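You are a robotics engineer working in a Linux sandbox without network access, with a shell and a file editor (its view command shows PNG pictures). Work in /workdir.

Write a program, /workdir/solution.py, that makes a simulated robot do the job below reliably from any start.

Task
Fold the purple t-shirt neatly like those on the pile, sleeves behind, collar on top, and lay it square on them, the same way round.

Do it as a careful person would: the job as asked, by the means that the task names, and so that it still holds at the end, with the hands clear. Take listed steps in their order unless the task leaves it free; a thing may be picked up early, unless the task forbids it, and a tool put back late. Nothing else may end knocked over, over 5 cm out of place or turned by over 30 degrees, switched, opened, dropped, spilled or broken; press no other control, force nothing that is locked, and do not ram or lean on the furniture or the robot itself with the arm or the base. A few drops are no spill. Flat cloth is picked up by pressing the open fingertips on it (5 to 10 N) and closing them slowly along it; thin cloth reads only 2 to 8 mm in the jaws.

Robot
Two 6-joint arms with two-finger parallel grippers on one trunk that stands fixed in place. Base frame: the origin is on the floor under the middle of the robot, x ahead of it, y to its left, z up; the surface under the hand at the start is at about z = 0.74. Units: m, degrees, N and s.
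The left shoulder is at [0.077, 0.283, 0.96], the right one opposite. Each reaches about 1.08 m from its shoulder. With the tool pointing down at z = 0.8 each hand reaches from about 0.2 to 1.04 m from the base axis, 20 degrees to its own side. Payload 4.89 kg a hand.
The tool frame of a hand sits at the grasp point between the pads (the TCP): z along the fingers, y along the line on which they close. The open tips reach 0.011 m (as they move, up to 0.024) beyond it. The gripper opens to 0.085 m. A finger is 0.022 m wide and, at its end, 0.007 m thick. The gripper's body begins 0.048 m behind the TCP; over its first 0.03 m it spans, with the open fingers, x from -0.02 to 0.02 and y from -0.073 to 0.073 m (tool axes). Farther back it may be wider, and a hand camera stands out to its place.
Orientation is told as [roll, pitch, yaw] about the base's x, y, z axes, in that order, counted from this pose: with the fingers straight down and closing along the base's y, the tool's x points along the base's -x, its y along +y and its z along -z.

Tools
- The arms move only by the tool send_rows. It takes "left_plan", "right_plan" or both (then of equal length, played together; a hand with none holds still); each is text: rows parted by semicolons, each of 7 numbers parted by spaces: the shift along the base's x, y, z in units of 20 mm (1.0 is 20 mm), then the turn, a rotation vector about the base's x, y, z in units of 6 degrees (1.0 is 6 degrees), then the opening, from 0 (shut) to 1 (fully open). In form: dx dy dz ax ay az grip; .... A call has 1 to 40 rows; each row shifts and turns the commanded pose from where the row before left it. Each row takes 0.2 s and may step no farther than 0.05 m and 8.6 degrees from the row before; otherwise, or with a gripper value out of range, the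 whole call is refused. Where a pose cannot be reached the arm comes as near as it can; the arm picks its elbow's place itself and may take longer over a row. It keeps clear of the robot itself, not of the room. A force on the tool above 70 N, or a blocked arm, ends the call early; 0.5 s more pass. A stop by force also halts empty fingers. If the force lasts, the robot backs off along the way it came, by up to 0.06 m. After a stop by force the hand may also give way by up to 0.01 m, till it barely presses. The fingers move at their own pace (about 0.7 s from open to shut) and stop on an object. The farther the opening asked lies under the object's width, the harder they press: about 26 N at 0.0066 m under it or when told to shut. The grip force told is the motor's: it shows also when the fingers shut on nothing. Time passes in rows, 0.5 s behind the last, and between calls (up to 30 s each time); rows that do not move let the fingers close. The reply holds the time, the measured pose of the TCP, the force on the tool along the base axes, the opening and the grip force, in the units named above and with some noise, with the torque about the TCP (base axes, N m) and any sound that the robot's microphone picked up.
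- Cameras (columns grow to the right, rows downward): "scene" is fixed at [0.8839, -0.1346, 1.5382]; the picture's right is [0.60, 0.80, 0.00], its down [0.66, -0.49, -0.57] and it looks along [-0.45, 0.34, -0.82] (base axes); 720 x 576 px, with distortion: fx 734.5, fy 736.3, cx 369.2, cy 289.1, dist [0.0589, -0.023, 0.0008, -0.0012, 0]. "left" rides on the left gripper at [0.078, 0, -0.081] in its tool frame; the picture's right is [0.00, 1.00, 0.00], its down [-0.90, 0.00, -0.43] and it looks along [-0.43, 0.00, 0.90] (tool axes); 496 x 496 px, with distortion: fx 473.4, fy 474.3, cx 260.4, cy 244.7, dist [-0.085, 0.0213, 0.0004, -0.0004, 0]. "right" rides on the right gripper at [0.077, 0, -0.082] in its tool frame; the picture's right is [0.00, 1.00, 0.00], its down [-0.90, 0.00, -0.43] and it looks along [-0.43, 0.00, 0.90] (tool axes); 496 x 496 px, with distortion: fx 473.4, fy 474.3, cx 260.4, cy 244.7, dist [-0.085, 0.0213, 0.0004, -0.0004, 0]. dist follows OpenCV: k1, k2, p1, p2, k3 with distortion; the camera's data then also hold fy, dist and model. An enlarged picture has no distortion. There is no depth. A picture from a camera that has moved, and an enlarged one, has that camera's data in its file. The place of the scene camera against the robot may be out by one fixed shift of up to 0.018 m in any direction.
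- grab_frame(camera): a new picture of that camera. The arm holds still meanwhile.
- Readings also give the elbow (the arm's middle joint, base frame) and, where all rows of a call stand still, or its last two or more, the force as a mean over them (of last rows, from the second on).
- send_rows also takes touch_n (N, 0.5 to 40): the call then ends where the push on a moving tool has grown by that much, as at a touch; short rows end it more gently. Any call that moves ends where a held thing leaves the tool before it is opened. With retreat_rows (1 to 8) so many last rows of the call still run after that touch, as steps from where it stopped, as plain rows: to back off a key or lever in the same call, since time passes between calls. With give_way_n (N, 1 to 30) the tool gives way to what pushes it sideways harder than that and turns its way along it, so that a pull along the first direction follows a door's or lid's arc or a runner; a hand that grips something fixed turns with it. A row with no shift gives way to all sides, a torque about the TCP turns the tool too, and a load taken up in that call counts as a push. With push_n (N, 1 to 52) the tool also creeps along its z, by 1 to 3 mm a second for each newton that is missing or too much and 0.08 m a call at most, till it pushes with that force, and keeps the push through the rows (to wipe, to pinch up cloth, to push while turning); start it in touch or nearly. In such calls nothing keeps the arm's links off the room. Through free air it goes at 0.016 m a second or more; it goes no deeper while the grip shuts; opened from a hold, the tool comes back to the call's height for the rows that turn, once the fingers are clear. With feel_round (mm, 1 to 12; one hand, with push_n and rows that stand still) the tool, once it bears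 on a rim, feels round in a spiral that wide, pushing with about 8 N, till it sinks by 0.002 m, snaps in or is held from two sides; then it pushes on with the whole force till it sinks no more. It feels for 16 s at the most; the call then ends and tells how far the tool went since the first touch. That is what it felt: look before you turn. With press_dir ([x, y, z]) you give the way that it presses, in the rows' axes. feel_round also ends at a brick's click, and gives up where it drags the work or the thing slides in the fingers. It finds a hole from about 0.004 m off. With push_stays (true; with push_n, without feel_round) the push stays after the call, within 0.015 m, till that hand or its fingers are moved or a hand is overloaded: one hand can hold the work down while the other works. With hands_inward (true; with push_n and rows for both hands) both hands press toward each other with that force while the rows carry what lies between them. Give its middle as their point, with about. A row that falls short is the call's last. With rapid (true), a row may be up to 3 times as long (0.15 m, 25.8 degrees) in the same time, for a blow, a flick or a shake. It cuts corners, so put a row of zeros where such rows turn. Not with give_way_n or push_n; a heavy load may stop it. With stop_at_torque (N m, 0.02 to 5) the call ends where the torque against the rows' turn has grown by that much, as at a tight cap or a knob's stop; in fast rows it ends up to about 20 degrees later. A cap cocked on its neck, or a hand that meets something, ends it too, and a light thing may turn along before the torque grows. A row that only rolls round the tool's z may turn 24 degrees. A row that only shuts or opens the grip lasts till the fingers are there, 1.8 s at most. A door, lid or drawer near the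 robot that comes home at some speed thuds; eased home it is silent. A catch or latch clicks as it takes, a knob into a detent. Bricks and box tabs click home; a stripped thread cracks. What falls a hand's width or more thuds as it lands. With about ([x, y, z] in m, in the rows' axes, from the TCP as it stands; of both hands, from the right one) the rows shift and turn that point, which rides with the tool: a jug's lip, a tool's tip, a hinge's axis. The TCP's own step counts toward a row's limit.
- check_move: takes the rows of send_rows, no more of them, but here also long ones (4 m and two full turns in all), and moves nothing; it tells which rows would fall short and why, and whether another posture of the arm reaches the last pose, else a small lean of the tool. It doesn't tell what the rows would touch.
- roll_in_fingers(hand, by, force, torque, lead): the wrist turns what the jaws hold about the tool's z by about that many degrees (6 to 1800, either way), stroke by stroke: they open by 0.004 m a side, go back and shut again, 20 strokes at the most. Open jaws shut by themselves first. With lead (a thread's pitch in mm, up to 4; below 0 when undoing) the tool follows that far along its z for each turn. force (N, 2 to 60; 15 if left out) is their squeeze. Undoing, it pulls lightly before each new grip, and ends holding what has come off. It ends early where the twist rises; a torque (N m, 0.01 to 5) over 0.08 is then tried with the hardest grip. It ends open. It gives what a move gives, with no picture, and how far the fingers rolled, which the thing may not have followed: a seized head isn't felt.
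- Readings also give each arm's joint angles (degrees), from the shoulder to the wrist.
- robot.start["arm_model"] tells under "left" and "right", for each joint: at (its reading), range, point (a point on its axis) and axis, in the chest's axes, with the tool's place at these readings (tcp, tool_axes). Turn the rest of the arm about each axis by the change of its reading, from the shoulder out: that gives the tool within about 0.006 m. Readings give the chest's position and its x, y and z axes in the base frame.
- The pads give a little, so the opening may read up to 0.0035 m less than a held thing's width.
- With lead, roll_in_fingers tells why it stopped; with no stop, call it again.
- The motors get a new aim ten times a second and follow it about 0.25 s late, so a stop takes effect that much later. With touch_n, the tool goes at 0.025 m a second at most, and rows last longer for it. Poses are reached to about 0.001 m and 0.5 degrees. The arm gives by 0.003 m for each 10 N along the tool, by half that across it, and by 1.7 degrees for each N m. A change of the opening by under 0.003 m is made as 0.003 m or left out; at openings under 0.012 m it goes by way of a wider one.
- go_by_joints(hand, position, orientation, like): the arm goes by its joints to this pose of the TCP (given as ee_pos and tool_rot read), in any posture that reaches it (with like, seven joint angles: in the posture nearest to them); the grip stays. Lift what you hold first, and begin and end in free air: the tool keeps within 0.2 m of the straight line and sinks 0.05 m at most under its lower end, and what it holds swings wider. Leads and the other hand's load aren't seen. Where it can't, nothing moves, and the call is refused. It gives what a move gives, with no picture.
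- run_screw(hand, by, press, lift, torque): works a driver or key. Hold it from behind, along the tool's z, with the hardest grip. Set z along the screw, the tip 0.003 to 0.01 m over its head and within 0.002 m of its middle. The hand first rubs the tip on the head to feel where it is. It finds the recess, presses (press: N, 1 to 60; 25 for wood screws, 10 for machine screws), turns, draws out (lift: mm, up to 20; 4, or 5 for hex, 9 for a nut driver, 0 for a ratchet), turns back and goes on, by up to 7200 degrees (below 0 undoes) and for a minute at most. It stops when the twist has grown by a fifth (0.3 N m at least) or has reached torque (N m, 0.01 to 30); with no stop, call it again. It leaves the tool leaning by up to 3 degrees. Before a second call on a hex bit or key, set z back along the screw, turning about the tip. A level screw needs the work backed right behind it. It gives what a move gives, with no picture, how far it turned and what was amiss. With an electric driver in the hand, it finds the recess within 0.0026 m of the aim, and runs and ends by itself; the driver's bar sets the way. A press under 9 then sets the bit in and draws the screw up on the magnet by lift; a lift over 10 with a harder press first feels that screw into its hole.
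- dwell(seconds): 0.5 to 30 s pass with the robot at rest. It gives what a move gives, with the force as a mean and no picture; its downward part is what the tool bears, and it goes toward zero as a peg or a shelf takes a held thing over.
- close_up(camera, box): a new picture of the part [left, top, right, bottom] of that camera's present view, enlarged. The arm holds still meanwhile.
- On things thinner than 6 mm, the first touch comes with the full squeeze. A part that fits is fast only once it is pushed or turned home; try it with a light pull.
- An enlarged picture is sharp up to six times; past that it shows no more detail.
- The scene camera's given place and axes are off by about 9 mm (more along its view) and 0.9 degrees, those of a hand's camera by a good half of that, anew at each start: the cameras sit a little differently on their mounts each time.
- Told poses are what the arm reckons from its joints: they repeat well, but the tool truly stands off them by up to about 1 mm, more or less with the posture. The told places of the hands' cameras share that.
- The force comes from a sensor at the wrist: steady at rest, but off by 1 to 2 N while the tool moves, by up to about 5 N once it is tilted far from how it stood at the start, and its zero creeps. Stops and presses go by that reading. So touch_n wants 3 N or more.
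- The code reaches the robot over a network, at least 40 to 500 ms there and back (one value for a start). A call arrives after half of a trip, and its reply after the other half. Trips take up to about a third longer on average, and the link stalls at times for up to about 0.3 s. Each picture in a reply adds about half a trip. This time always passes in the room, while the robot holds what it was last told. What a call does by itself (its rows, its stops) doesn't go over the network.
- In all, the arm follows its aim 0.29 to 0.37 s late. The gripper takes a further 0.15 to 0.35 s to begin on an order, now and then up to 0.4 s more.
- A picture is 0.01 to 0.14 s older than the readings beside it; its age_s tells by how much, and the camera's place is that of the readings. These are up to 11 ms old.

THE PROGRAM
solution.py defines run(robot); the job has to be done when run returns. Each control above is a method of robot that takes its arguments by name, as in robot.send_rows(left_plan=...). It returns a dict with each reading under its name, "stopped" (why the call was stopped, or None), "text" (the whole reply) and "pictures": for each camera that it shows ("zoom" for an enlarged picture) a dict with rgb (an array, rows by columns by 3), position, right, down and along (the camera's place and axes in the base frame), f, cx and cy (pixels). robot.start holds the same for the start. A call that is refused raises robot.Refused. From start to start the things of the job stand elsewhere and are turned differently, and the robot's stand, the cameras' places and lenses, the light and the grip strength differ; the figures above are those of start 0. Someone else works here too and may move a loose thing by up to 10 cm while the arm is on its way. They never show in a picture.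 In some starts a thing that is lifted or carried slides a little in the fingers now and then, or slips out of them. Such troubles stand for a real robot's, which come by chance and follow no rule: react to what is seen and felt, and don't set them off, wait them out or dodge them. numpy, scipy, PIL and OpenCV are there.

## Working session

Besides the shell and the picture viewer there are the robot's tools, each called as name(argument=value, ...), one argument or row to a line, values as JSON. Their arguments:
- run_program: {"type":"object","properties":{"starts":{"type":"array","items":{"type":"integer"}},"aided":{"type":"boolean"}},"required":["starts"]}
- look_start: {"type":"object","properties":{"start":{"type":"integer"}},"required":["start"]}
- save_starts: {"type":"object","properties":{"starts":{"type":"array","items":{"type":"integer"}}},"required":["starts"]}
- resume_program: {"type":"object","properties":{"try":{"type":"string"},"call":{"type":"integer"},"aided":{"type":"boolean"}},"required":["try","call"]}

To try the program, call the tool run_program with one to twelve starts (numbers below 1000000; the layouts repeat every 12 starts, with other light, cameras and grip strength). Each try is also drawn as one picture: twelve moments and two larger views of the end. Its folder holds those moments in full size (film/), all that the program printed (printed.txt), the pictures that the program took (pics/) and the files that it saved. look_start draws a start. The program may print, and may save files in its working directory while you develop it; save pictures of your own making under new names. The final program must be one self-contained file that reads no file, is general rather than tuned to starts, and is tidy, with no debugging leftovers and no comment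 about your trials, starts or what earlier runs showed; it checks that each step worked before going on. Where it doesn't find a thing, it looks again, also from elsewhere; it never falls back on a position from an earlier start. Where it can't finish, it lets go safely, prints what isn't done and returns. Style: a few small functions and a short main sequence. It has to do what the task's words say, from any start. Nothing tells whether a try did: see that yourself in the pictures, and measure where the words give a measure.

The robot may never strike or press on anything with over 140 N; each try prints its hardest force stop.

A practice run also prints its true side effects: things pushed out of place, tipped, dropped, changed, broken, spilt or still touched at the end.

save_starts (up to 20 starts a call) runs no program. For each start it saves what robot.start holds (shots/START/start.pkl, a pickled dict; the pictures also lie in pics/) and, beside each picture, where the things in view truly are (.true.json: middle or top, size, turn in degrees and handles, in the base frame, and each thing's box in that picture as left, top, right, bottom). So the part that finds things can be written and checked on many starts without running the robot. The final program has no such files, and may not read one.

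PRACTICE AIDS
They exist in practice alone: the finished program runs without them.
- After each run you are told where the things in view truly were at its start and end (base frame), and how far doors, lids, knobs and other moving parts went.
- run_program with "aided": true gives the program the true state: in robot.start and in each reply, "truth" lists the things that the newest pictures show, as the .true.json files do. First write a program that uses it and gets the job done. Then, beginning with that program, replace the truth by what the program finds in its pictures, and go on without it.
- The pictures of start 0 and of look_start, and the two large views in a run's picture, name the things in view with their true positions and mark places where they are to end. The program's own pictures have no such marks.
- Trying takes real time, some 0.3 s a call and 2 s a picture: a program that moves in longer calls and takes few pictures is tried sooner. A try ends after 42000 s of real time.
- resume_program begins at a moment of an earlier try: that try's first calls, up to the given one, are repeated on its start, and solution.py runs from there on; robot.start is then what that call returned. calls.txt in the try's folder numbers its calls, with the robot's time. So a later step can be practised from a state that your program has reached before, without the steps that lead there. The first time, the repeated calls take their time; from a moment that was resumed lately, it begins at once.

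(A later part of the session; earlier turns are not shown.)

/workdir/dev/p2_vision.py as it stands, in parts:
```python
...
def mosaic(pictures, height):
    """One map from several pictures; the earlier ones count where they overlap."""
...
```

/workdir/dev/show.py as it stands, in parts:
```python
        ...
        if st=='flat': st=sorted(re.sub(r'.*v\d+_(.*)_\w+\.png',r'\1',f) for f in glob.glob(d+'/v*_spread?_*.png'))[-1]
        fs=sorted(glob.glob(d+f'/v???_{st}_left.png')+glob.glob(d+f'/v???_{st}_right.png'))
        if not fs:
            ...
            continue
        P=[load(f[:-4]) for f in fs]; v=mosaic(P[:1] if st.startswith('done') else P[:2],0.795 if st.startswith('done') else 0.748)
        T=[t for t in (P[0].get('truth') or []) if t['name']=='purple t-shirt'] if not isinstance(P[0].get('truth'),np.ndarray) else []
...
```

run_program(
  starts=[168,169,170,171,172,173,174,175,176,177,178,179],
  aided=true,
)

```text
start 168: the program ran to its end; ended at 193 s after 93 calls; force stops 0; side effects: none; picture: runs/008_start168/film.png
truly, at the start (base frame, m): purple t-shirt middle [0.683, 0.095, 0.766], its own corners (two of the hem, then the upper outer ends) [[0.702, 0.094, 0.741], [0.652, 0.138, 0.741], [0.62, 0.166, 0.745], [0.768, 0.045, 0.741]], the middle of its top edge [0.647, 0.204, 0.741], 24% lying open; folded purple t-shirt middle [0.53, -0.288, 0.771], turned -84.0 degrees; folded purple t-shirt middle [0.542, -0.279, 0.75], turned -86.0 degrees
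truly, at the end (base frame, m): purple t-shirt middle [0.589, -0.268, 0.798], its own corners (two of the hem, then the upper outer ends) [[0.574, -0.253, 0.784], [0.606, -0.272, 0.801], [0.639, -0.357, 0.755], [0.647, -0.199, 0.741]], the middle of its top edge [0.689, -0.268, 0.742], 28% lying open; folded purple t-shirt middle [0.53, -0.288, 0.771], turned -84.0 degrees; folded purple t-shirt middle [0.542, -0.279, 0.75], turned -86.0 degrees

start 169: the program ran to its end; ended at 238 s after 110 calls; force stops 0; side effects: none; picture: runs/008_start169/film.png
truly, at the start (base frame, m): purple t-shirt middle [0.747, 0.123, 0.766], its own corners (two of the hem, then the upper outer ends) [[0.766, 0.124, 0.741], [0.711, 0.162, 0.741], [0.676, 0.185, 0.745], [0.838, 0.084, 0.741]], the middle of its top edge [0.698, 0.227, 0.741], 24% lying open; folded purple t-shirt middle [0.783, -0.168, 0.771], turned -57.0 degrees; folded purple t-shirt middle [0.788, -0.163, 0.75], turned -60.0 degrees
truly, at the end (base frame, m): purple t-shirt middle [0.797, -0.151, 0.795], its own corners (two of the hem, then the upper outer ends) [[0.801, -0.117, 0.783], [0.852, -0.208, 0.787], [0.859, -0.12, 0.783], [0.854, -0.157, 0.803]], the middle of its top edge [0.889, -0.065, 0.753], 26% lying open; folded purple t-shirt middle [0.783, -0.168, 0.771], turned -57.0 degrees; folded purple t-shirt middle [0.788, -0.163, 0.75], turned -60.0 degrees

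start 170: the program ran to its end; ended at 209 s after 104 calls; force stops 0; side effects: none; picture: runs/008_start170/film.png
truly, at the start (base frame, m): purple t-shirt middle [0.566, -0.033, 0.766], its own corners (two of the hem, then the upper outer ends) [[0.582, -0.043, 0.741], [0.56, 0.02, 0.741], [0.545, 0.059, 0.745], [0.617, -0.118, 0.741]], the middle of its top edge [0.587, 0.08, 0.741], 24% lying open; folded purple t-shirt middle [0.516, -0.263, 0.771], turned -109.0 degrees; folded purple t-shirt middle [0.525, -0.26, 0.75], turned -112.0 degrees
truly, at the end (base frame, m): purple t-shirt middle [0.54, -0.262, 0.792], its own corners (two of the hem, then the upper outer ends) [[0.511, -0.253, 0.783], [0.5, -0.297, 0.788], [0.648, -0.246, 0.752], [0.579, -0.301, 0.787]], the middle of its top edge [0.669, -0.295, 0.746], 27% lying open; folded purple t-shirt middle [0.516, -0.263, 0.771], turned -109.0 degrees; folded purple t-shirt middle [0.525, -0.26, 0.75], turned -112.0 degrees

start 171: the program ran to its end; ended at 191 s after 93 calls; force stops 0; side effects: none; picture: runs/008_start171/film.png
truly, at the start (base frame, m): purple t-shirt middle [0.67, 0.031, 0.766], its own corners (two of the hem, then the upper outer ends) [[0.686, 0.019, 0.741], [0.669, 0.084, 0.741], [0.658, 0.125, 0.745], [0.713, -0.058, 0.741]], the middle of its top edge [0.702, 0.141, 0.741], 24% lying open; folded purple t-shirt middle [0.626, -0.251, 0.771], turned -87.0 degrees; folded purple t-shirt middle [0.638, -0.245, 0.75], turned -89.0 degrees
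truly, at the end (base frame, m): purple t-shirt middle [0.657, -0.247, 0.799], its own corners (two of the hem, then the upper outer ends) [[0.689, -0.212, 0.783], [0.697, -0.27, 0.783], [0.771, -0.289, 0.749], [0.739, -0.162, 0.759]], the middle of its top edge [0.752, -0.271, 0.764], 28% lying open; folded purple t-shirt middle [0.626, -0.251, 0.771], turned -87.0 degrees; folded purple t-shirt middle [0.638, -0.245, 0.75], turned -89.0 degrees

start 172: the program ran to its end; ended at 200 s after 106 calls; force stops 0; side effects: none; picture: runs/008_start172/film.png
truly, at the start (base frame, m): purple t-shirt middle [0.604, 0.044, 0.766], its own corners (two of the hem, then the upper outer ends) [[0.623, 0.04, 0.741], [0.581, 0.092, 0.741], [0.554, 0.125, 0.745], [0.68, -0.019, 0.741]], the middle of its top edge [0.588, 0.158, 0.741], 24% lying open; folded purple t-shirt middle [0.567, -0.242, 0.771], turned -83.0 degrees; folded purple t-shirt middle [0.579, -0.233, 0.75], turned -86.0 degrees; peg bowl middle [0.895, -0.55, 0.766], turned 90.0 degrees
truly, at the end (base frame, m): purple t-shirt middle [0.56, -0.234, 0.798], its own corners (two of the hem, then the upper outer ends) [[0.583, -0.199, 0.79], [0.584, -0.276, 0.783], [0.602, -0.19, 0.783], [0.58, -0.237, 0.793]], the middle of its top edge [0.695, -0.185, 0.764], 25% lying open; folded purple t-shirt middle [0.567, -0.242, 0.771], turned -83.0 degrees; folded purple t-shirt middle [0.579, -0.233, 0.75], turned -86.0 degrees

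start 173: the program ran to its end; ended at 220 s after 106 calls; force stops 0; side effects: none; picture: runs/008_start173/film.png
truly, at the start (base frame, m): purple t-shirt middle [0.587, -0.306, 0.766], its own corners (two of the hem, then the upper outer ends) [[0.606, -0.307, 0.741], [0.559, -0.26, 0.741], [0.528, -0.231, 0.745], [0.67, -0.36, 0.741]], the middle of its top edge [0.558, -0.194, 0.741], 24% lying open; folded purple t-shirt middle [0.512, -0.6, 0.771], turned -100.0 degrees; folded purple t-shirt middle [0.522, -0.602, 0.75], turned -103.0 degrees
truly, at the end (base frame, m): purple t-shirt middle [0.519, -0.601, 0.793], its own corners (two of the hem, then the upper outer ends) [[0.498, -0.611, 0.785], [0.487, -0.651, 0.783], [0.646, -0.548, 0.765], [0.585, -0.622, 0.787]], the middle of its top edge [0.655, -0.643, 0.748], 26% lying open; folded purple t-shirt middle [0.511, -0.599, 0.771], turned -100.0 degrees; folded purple t-shirt middle [0.522, -0.602, 0.75], turned -103.0 degrees

start 174: the program ran to its end; ended at 202 s after 93 calls; force stops 0; side effects: none; picture: runs/008_start174/film.png
truly, at the start (base frame, m): purple t-shirt middle [0.657, 0.128, 0.766], its own corners (two of the hem, then the upper outer ends) [[0.672, 0.116, 0.741], [0.659, 0.182, 0.741], [0.651, 0.223, 0.745], [0.695, 0.037, 0.741]], the middle of its top edge [0.696, 0.237, 0.741], 24% lying open; folded purple t-shirt middle [0.566, -0.235, 0.771], turned -103.0 degrees; folded purple t-shirt middle [0.576, -0.235, 0.75], turned -106.0 degrees
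truly, at the end (base frame, m): purple t-shirt middle [0.577, -0.248, 0.798], its own corners (two of the hem, then the upper outer ends) [[0.654, -0.203, 0.784], [0.607, -0.278, 0.783], [0.65, -0.367, 0.747], [0.703, -0.222, 0.756]], the middle of its top edge [0.636, -0.246, 0.783], 28% lying open; folded purple t-shirt middle [0.566, -0.235, 0.771], turned -103.0 degrees; folded purple t-shirt middle [0.576, -0.235, 0.75], turned -106.0 degrees

start 175: the program ran to its end; ended at 211 s after 106 calls; force stops 0; side effects: none; picture: runs/008_start175/film.png
truly, at the start (base frame, m): purple t-shirt middle [0.681, 0.133, 0.766], its own corners (two of the hem, then the upper outer ends) [[0.699, 0.13, 0.741], [0.656, 0.181, 0.741], [0.629, 0.213, 0.745], [0.758, 0.072, 0.741]], the middle of its top edge [0.661, 0.247, 0.741], 24% lying open; folded purple t-shirt middle [0.59, -0.363, 0.771], turned -66.0 degrees; folded purple t-shirt middle [0.597, -0.357, 0.75], turned -69.0 degrees
truly, at the end (base frame, m): purple t-shirt middle [0.59, -0.346, 0.795], its own corners (two of the hem, then the upper outer ends) [[0.576, -0.3, 0.792], [0.606, -0.384, 0.785], [0.637, -0.262, 0.784], [0.631, -0.318, 0.786]], the middle of its top edge [0.713, -0.276, 0.753], 25% lying open; folded purple t-shirt middle [0.59, -0.363, 0.771], turned -66.0 degrees; folded purple t-shirt middle [0.597, -0.357, 0.75], turned -69.0 degrees

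start 176: the program ran to its end; ended at 214 s after 108 calls; force stops 0; side effects: none; picture: runs/008_start176/film.png
truly, at the start (base frame, m): purple t-shirt middle [0.484, -0.038, 0.766], its own corners (two of the hem, then the upper outer ends) [[0.5, -0.048, 0.741], [0.478, 0.015, 0.741], [0.463, 0.055, 0.745], [0.535, -0.123, 0.741]], the middle of its top edge [0.505, 0.075, 0.741], 24% lying open; folded purple t-shirt middle [0.384, -0.367, 0.771], turned -114.0 degrees; folded purple t-shirt middle [0.394, -0.362, 0.75], turned -116.0 degrees
truly, at the end (base frame, m): purple t-shirt middle [0.383, -0.368, 0.799], its own corners (two of the hem, then the upper outer ends) [[0.378, -0.331, 0.793], [0.36, -0.422, 0.791], [0.488, -0.35, 0.783], [0.414, -0.392, 0.793]], the middle of its top edge [0.506, -0.448, 0.766], 25% lying open
ile "solution.py", line 812, in run
    _run(Spy(robot))
    ~~~~^^^^^^^^^^^^
  File "solution.py", line 773, in run
    table.find_shirt()
    ~~~~~~~~~~~~~~~~^^
  File "solution.py", line 515, in find_shirt
    raise Mishap("the shirt is out of sight")
<run_path>.Mishap: the shirt is out of sight

start 177: the program ran to its end; ended at 217 s after 93 calls; force stops 0; side effects: none; picture: runs/008_start177/film.png
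truly, at the start (base frame, m): purple t-shirt middle [0.675, 0.068, 0.766], its own corners (two of the hem, then the upper outer ends) [[0.692, 0.06, 0.741], [0.663, 0.12, 0.741], [0.645, 0.158, 0.745], [0.734, -0.011, 0.741]], the middle of its top edge [0.685, 0.183, 0.741], 24% lying open; folded purple t-shirt middle [0.576, -0.186, 0.771], turned -56.0 degrees; folded purple t-shirt middle [0.58, -0.18, 0.75], turned -58.0 degrees
truly, at the end (base frame, m): purple t-shirt middle [0.604, -0.168, 0.797], its own corners (two of the hem, then the upper outer ends) [[0.66, -0.094, 0.803], [0.693, -0.207, 0.786], [0.736, -0.199, 0.747], [0.64, -0.031, 0.755]], the middle of its top edge [0.636, -0.142, 0.783], 30% lying open; folded purple t-shirt middle [0.576, -0.186, 0.771], turned -56.0 degrees; folded purple t-shirt middle [0.58, -0.18, 0.75], turned -58.0 degrees

start 178: the program ran to its end; ended at 219 s after 106 calls; force stops 0; side effects: none; picture: runs/008_start178/film.png
truly, at the start (base frame, m): purple t-shirt middle [0.593, 0.093, 0.766], its own corners (two of the hem, then the upper outer ends) [[0.611, 0.087, 0.741], [0.574, 0.143, 0.741], [0.551, 0.178, 0.745], [0.662, 0.023, 0.741]], the middle of its top edge [0.587, 0.208, 0.741], 24% lying open; folded purple t-shirt middle [0.507, -0.298, 0.771], turned -87.0 degrees; folded purple t-shirt middle [0.518, -0.292, 0.75], turned -90.0 degrees
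truly, at the end (base frame, m): purple t-shirt middle [0.497, -0.299, 0.8], its own corners (two of the hem, then the upper outer ends) [[0.503, -0.297, 0.784], [0.482, -0.375, 0.785], [0.543, -0.297, 0.789], [0.542, -0.31, 0.792]], the middle of its top edge [0.636, -0.294, 0.77], 25% lying open; folded purple t-shirt middle [0.507, -0.298, 0.771], turned -87.0 degrees; folded purple t-shirt middle [0.518, -0.292, 0.75], turned -90.0 degrees

start 179: the program ran to its end; ended at 222 s after 106 calls; force stops 0; side effects: none; picture: runs/008_start179/film.png
truly, at the start (base frame, m): purple t-shirt middle [0.638, -0.04, 0.766], its own corners (two of the hem, then the upper outer ends) [[0.657, -0.04, 0.741], [0.606, 0.003, 0.741], [0.574, 0.03, 0.745], [0.724, -0.088, 0.741]], the middle of its top edge [0.6, 0.069, 0.741], 24% lying open; folded purple t-shirt middle [0.618, -0.321, 0.771], turned -80.0 degrees; folded purple t-shirt middle [0.629, -0.309, 0.75], turned -83.0 degrees
truly, at the end (base frame, m): purple t-shirt middle [0.624, -0.323, 0.795], its own corners (two of the hem, then the upper outer ends) [[0.622, -0.3, 0.784], [0.598, -0.35, 0.79], [0.704, -0.255, 0.783], [0.705, -0.334, 0.791]], the middle of its top edge [0.756, -0.286, 0.757], 25% lying open; folded purple t-shirt middle [0.618, -0.321, 0.771], turned -80.0 degrees; folded purple t-shirt middle [0.629, -0.309, 0.75], turned -83.0 degrees
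```

```bash
cd /workdir; for d in runs/008_start*; do echo -n "${d#*start} "; grep '^## \(spread\|mishap\|bundle\)' $d/log.txt | cut -c4-48 | tr '\n' ';'; grep t= $d/log.txt | tail -1 | cut -c1-36; done; cd dev; python3 - <<'E'
import re
s=open('show.py').read()
s=s.replace("""        fs=sorted(glob""","""        if st=='flat': st=sorted(re.sub(r'.*v\\d+_(.*)_\\w+\\.png',r'\\1',f) for f in glob.glob(d+'/v*_spread?_*.png'))[-1]
        fs=sorted(glob""")
s=s.replace("v=mosaic(P[:2],0.782 if st.startswith('done') else 0.748)","v=mosaic(P[:1] if st.startswith('done') else P[:2],0.795 if st.startswith('done') else 0.748)")
open('show.py','w').write(s)
E
python3 show.py 008 flat,sleeves,side1,hem,done 168,169,170,171,172,173 480 0.6; cp /tmp/a.png /tmp/b.png; python3 show.py 008 flat,sleeves,side1,hem,done 174,175,176,177,178,179 480 0.6
```

```text
168 spread 0 [0.223 0.189 0.318] False;spread 1 [0.266 0.717 1.113] False;spread 2 [0.299 0.921 1.352] False;bundle 0.21727620527901426 0.1871763486437150;[92 send11 t=192.2 real=2559] l: [0.
169 spread 0 [0.226 0.192 0.355] False;spread 1 [0.275 0.686 1.061] False;spread 2 [0.297 0.895 1.318] False;bundle 0.21378894254236902 0.1569565664028431;[109 send11 t=237.0 real=3074] l: [0
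170 spread 0 [0.244 0.165 0.329] False;spread 1 [0.272 0.664 1.085] False;spread 2 [0.289 0.911 1.392] False;bundle 0.23227646795809265 0.1558106840417154;[103 send11 t=208.2 real=2850] l: [0
171 spread 0 [0.244 0.166 0.378] False;spread 1 [0.205 0.685 1.05 ] False;spread 2 [0.246 0.889 1.274] False;bundle 0.2223195295313174 0.18981557730583545;[92 send11 t=191.0 real=2526] l: [0.
172 spread 0 [0.205 0.232 0.405] False;spread 1 [0.247 0.705 1.066] False;spread 2 [0.277 0.918 1.407] False;bundle 0.22199777301140977 0.1650027428590468;[105 send11 t=199.6 real=2877] l: [0
173 spread 0 [0.244 0.167 0.346] False;spread 1 [0.222 0.768 1.115] False;spread 2 [0.265 0.91  1.337] False;bundle 0.21976430188422447 0.1410906973735226;[105 send11 t=219.2 real=3127] l: [0
174 spread 0 [0.207 0.231 0.341] False;spread 1 [0.245 0.679 0.996] False;spread 2 [0.266 0.911 1.381] False;bundle 0.221309884184539 0.18555566953823224 ;[92 send11 t=201.0 real=2597] l: [0.
175 spread 0 [0.245 0.164 0.365] False;spread 1 [0.276 0.695 1.137] False;spread 2 [0.294 0.91  1.386] False;bundle 0.2218300465060462 0.15353124239234114;[105 send11 t=211.1 real=2982] l: [0
176 spread 0 [0.245 0.164 0.345] False;spread 1 [0.263 0.707 1.101] False;spread 2 [0.292 0.916 1.372] False;bundle 0.2195861579316447 0.16422777603971342;mishap a hand fell short of its goal;[107 send6 t=213.9 real=2876] l: [0.
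177 spread 0 [0.205 0.234 0.347] False;spread 1 [0.201 0.733 1.005] False;spread 2 [0.272 0.875 1.269] False;bundle 0.21505014523933108 0.190906108472929 ;[92 send11 t=216.4 real=2743] l: [0.
178 spread 0 [0.244 0.163 0.337] False;spread 1 [0.263 0.704 1.059] False;spread 2 [0.291 0.931 1.385] False;bundle 0.2214125327288169 0.16709645684229954;[105 send11 t=218.4 real=3128] l: [0
179 spread 0 [0.226 0.186 0.348] False;spread 1 [0.297 0.72  1.125] False;spread 2 [0.311 0.916 1.402] False;bundle 0.22268795037229716 0.1443935296346530;[105 send11 t=221.2 real=3008] l: [0
```

View /tmp/b.png

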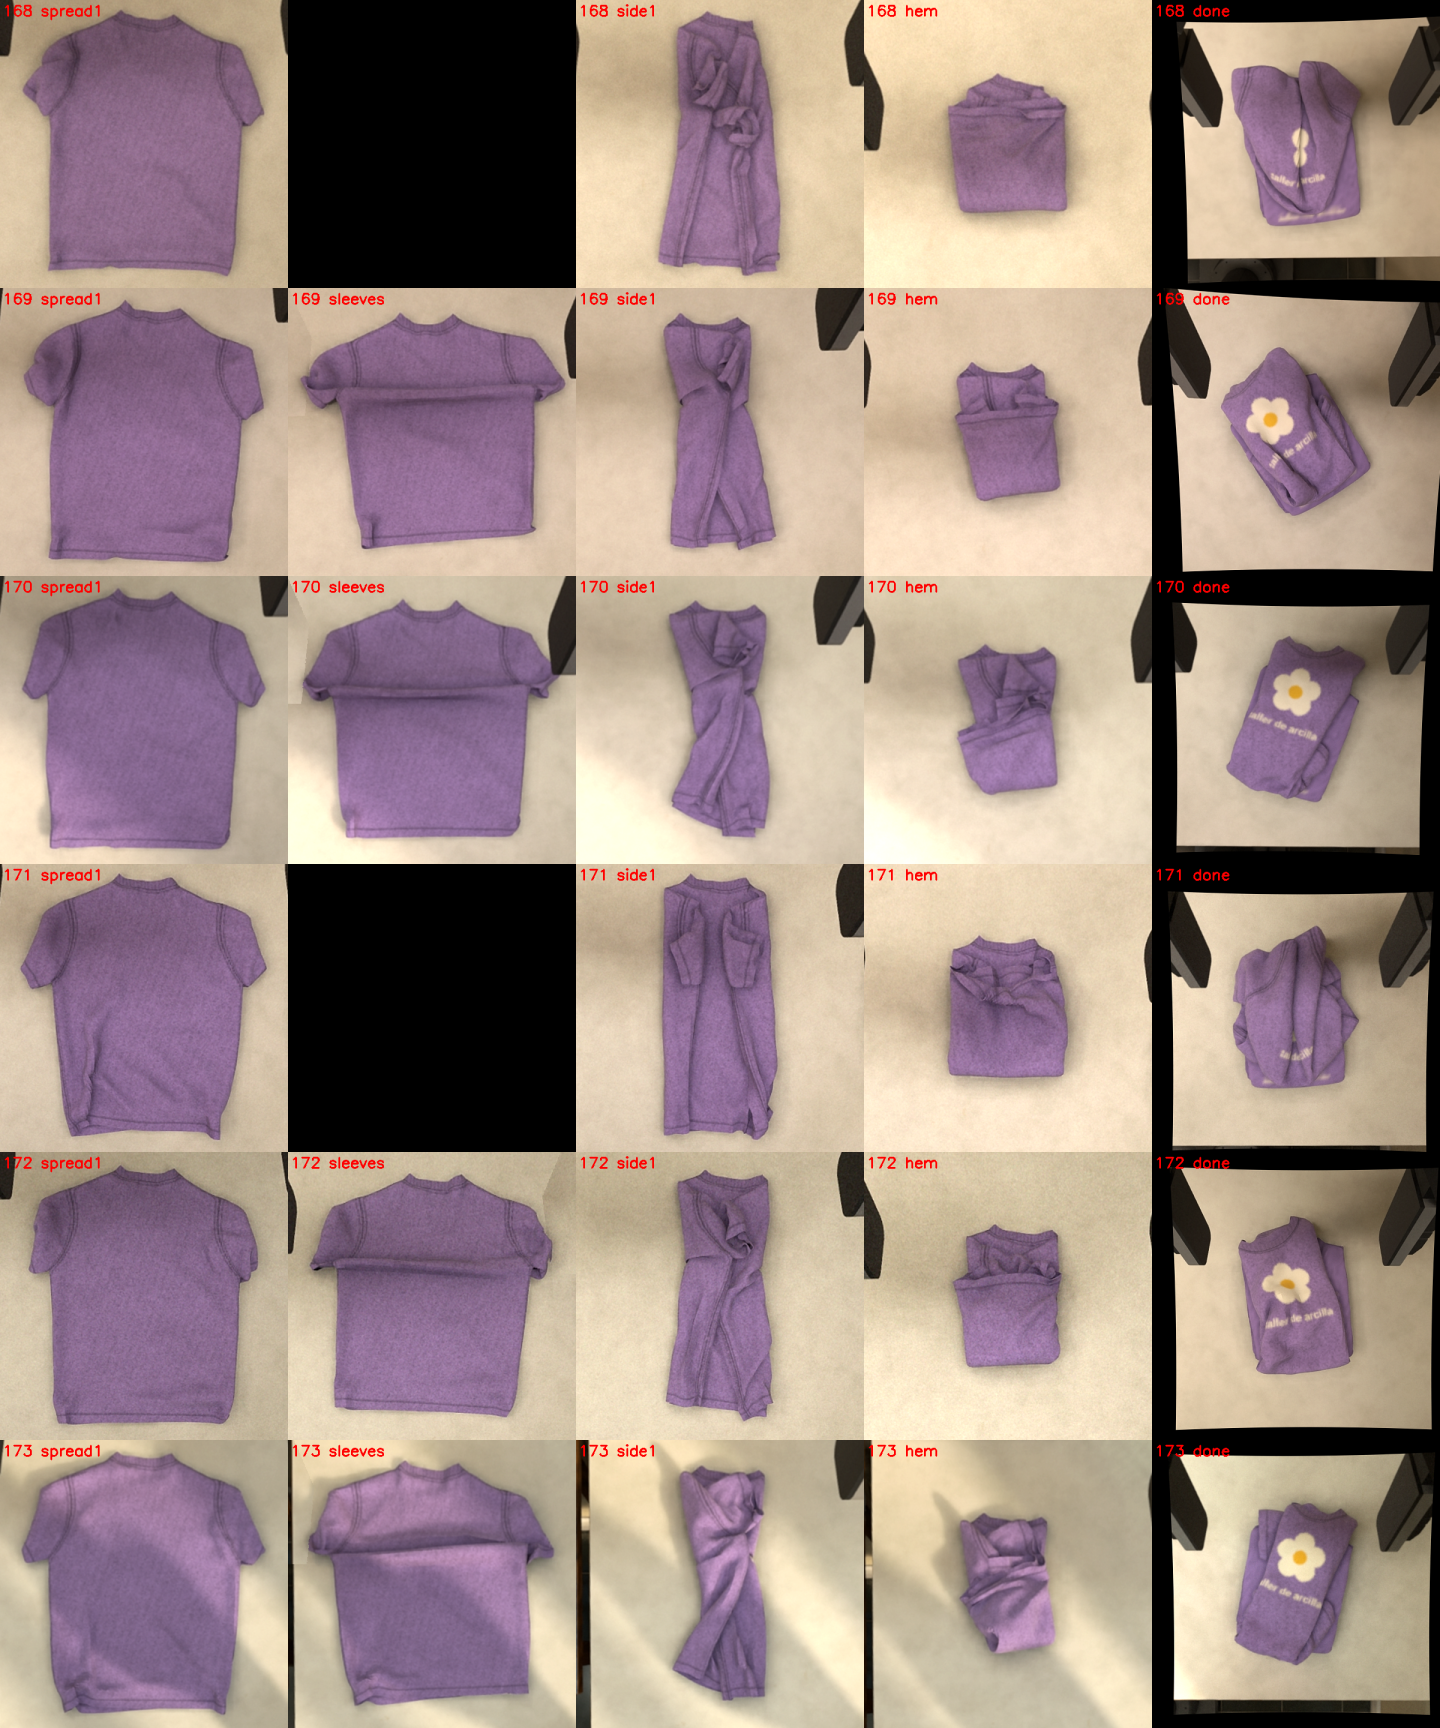

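View /tmp/a.png

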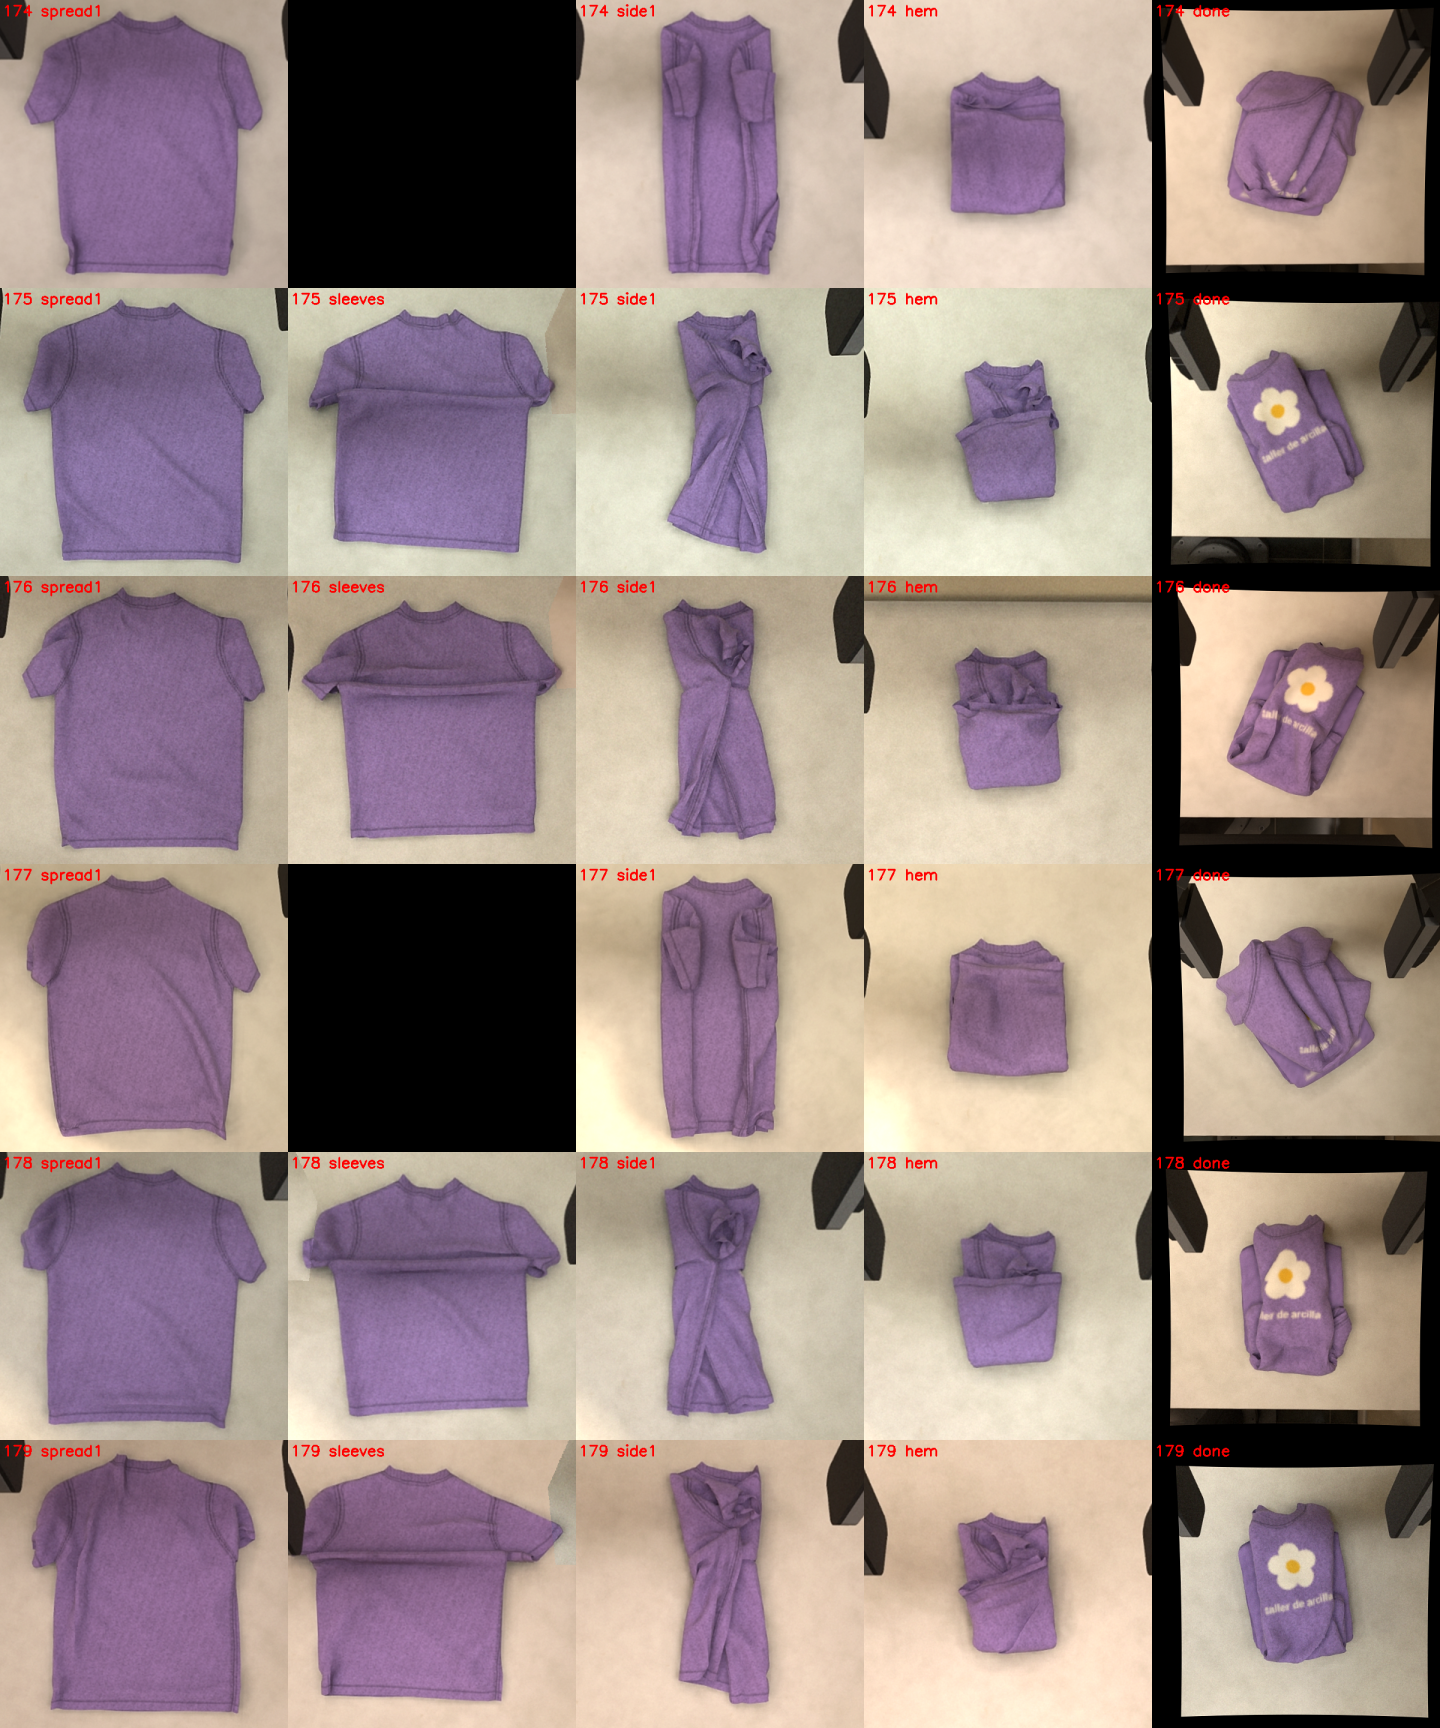

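```bash
cd /workdir; ls dev runs; wc -l dev/*.py
```

```text
dev:
build.sh
cal.py
e1.py
e2.py
e3.py
e4.py
e5.py
fake.py
fake2.py
hooks.py
lib0.py
lib1.py
mont.py
p1_motion.py
p2_vision.py
p3_task.py
show.py
t.py
t_heap.py
t_hem.py
t_vis.py
var1.py
var2.py
vis.py

runs:
002_start0
003_start0
003_start12
003_start24
003_start36
003_start48
003_start60
004_start0
004_start108
004_start12
004_start120
004_start132
004_start24
004_start36
004_start48
004_start60
004_start72
004_start84
004_start96
005_start1
005_start10
005_start11
005_start144
005_start2
005_start3
005_start4
005_start5
005_start6
005_start7
005_start8
005_start9
006_start0
007_start156
007_start157
007_start158
007_start159
007_start160
007_start161
007_start162
007_start163
007_start164
007_start165
007_start166
007_start167
008_start168
008_start169
008_start170
008_start171
008_start172
008_start173
008_start174
008_start175
008_start176
008_start177
008_start178
008_start179
   68 dev/cal.py
   16 dev/e1.py
   35 dev/e2.py
   47 dev/e3.py
   46 dev/e4.py
   31 dev/e5.py
   25 dev/fake.py
   48 dev/fake2.py
   41 dev/hooks.py
   58 dev/lib0.py
   94 dev/lib1.py
   13 dev/mont.py
  133 dev/p1_motion.py
  262 dev/p2_vision.py
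  376 dev/p3_task.py
   24 dev/show.py
   14 dev/t.py
   21 dev/t_heap.py
   28 dev/t_hem.py
   19 dev/t_vis.py
   18 dev/var1.py
   18 dev/var2.py
   24 dev/vis.py
 1459 total
```

```bash
cd /workdir/dev; cat p1_motion.py
```

```text
"""Spread the loose purple t-shirt, fold it like those on the pile and lay it on them."""
import itertools
from collections import namedtuple

import cv2
import numpy as np
from scipy.ndimage import binary_fill_holes, gaussian_filter1d
from scipy.optimize import least_squares
from scipy.spatial.transform import Rotation

HANDS = ("left", "right")
SIDE = {"left": 1, "right": -1}
SHOULDER = {hand: np.array([0.06, 0.42 * SIDE[hand], 0.96]) for hand in HANDS}
UP = np.array([0.0, 0.0, 1.0])
TABLE = 0.74
TIPS = 0.024        # how far nearly shut fingertips reach beyond the TCP
STROKE = 0.085      # opening of the jaws at grip 1
REACH = 0.795       # longest distance from shoulder to wrist that is asked of an arm


class Mishap(Exception):
    """A step did not have the effect that it should have."""


def unit(v):
    return np.asarray(v, float) / np.linalg.norm(v)


def left_of(v):
    return np.array([-v[1], v[0]])


def bearing(v):
    return np.degrees(np.arctan2(v[1], v[0]))


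def heading(degrees):
    return np.array([np.cos(np.radians(degrees)), np.sin(np.radians(degrees))])


# ------------------------------------------------------------------ arms

def pose(xy, z, yaw, grip, tilt=(0, 0)):
    """Pose of the fingertips. They lean from straight down toward `tilt`, by its length in degrees."""
    return np.array([xy[0], xy[1], z, yaw, tilt[0], tilt[1], grip], float)


def turn_of(p):
    return Rotation.from_rotvec([p[5], -p[4], 0], degrees=True) * Rotation.from_euler("z", p[3], degrees=True)


def tcp_of(p):
    return p[:3] + turn_of(p).apply(TIPS * UP)


def raised(p, by):
    return p + [0, 0, by, 0, 0, 0, 0]


def gripping(p, grip):
    return np.append(p[:6], grip)


def arm_span(hand, p):
    """Distance from the shoulder to the first wrist joint at this pose."""
    fingers = turn_of(p).apply(-UP)
    wrist = tcp_of(p) - 0.242 * fingers - SHOULDER[hand]
    offset = np.degrees(np.arcsin(min(1.0, 0.134 / np.linalg.norm(wrist[:2]))))
    normal = np.append(left_of(heading(bearing(wrist) + SIDE[hand] * offset)), 0)
    wrist -= 0.1 * unit(np.cross(fingers, normal))
    return np.linalg.norm(wrist - normal * (wrist @ normal))


def leaned(hand, p):
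    """The pose with the fingers leaning outward as little as it takes to reach it."""
    p, outward = p.copy(), unit(p[:2] - SHOULDER[hand][:2])
    while arm_span(hand, p) > REACH and p[4:6] @ outward < 65:
        p[4:6] += outward
    return p


class Arms:
    """Moves the hands through poses and keeps the latest readings."""

    def __init__(self, robot):
        self.robot, self.readings = robot, dict(robot.start)
        self.grip = dict.fromkeys(HANDS, 1.0)

    def at(self, hand):
        turn = Rotation.from_euler("xyz", self.readings[hand + "_tool_rot"], degrees=True)
        fingers = turn.apply(-UP)
        place = self.readings[hand + "_ee_pos"] + TIPS * fingers
        tilt = fingers[:2] * np.degrees(1 / np.sinc(np.arccos(min(1.0, -fingers[2])) / np.pi))
        p = pose(place, place[2], 0, self.grip[hand], tilt)
        p[3] = (turn_of(p).inv() * turn).as_rotvec(degrees=True)[2]
        return p

    def holds(self, hand):
        return self.grip[hand] == 0 and self.readings[hand + "_gripper_width"] > 0.0008

    def move(self, paths, step=0.046, **options):
        """Take the hands together through their lists of poses, each leg in one row or more."""
        rows = {hand: [self.at(hand)] for hand in paths}
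        for leg in zip(*paths.values()):
            legs = {hand: (rows[hand][-1], goal) for hand, goal in zip(paths, leg)}
            count = max(1, *(int(np.ceil(np.linalg.norm(b[:3] - a[:3]) / step)) for a, b in legs.values()))
            for count in range(count, count + 80):
                part = {hand: [leaned(hand, p) for p in np.linspace(a, b, count + 1)[1:]]
                        for hand, (a, b) in legs.items()}
                if all(np.linalg.norm(np.diff([rows[hand][-1]] + part[hand], axis=0)[:, 3:6], axis=1).max() < 8.2
                       for hand in paths):
                    break
            for hand in paths:
                rows[hand] += part[hand]
        for first in range(0, len(rows[hand]) - 1, 40):
            plans = {hand + "_plan": self.plan(rows[hand][first:first + 41]) for hand in paths}
            self.readings.update(self.robot.send_rows(**plans, **options))
            self.grip.update({hand: rows[hand][first:first + 41][-1][6] for hand in paths})
            stopped = self.readings["stopped"]
            if stopped and "as much as was asked" in stopped:
                return
            if stopped:
                raise Mishap(stopped)
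        if any(np.linalg.norm(self.at(hand)[:3] - rows[hand][-1][:3]) > 0.03 for hand in paths):
            raise Mishap("a hand fell short of its goal")

    @staticmethod
    def plan(poses):
        rows = [[*(tcp_of(b) - tcp_of(a)) / 0.02, *(turn_of(b) * turn_of(a).inv()).as_rotvec(degrees=True) / 6, b[6]]
                for a, b in zip(poses, poses[1:])]
        return "; ".join(" ".join(f"{v:.4f}" for v in row) for row in rows)
```

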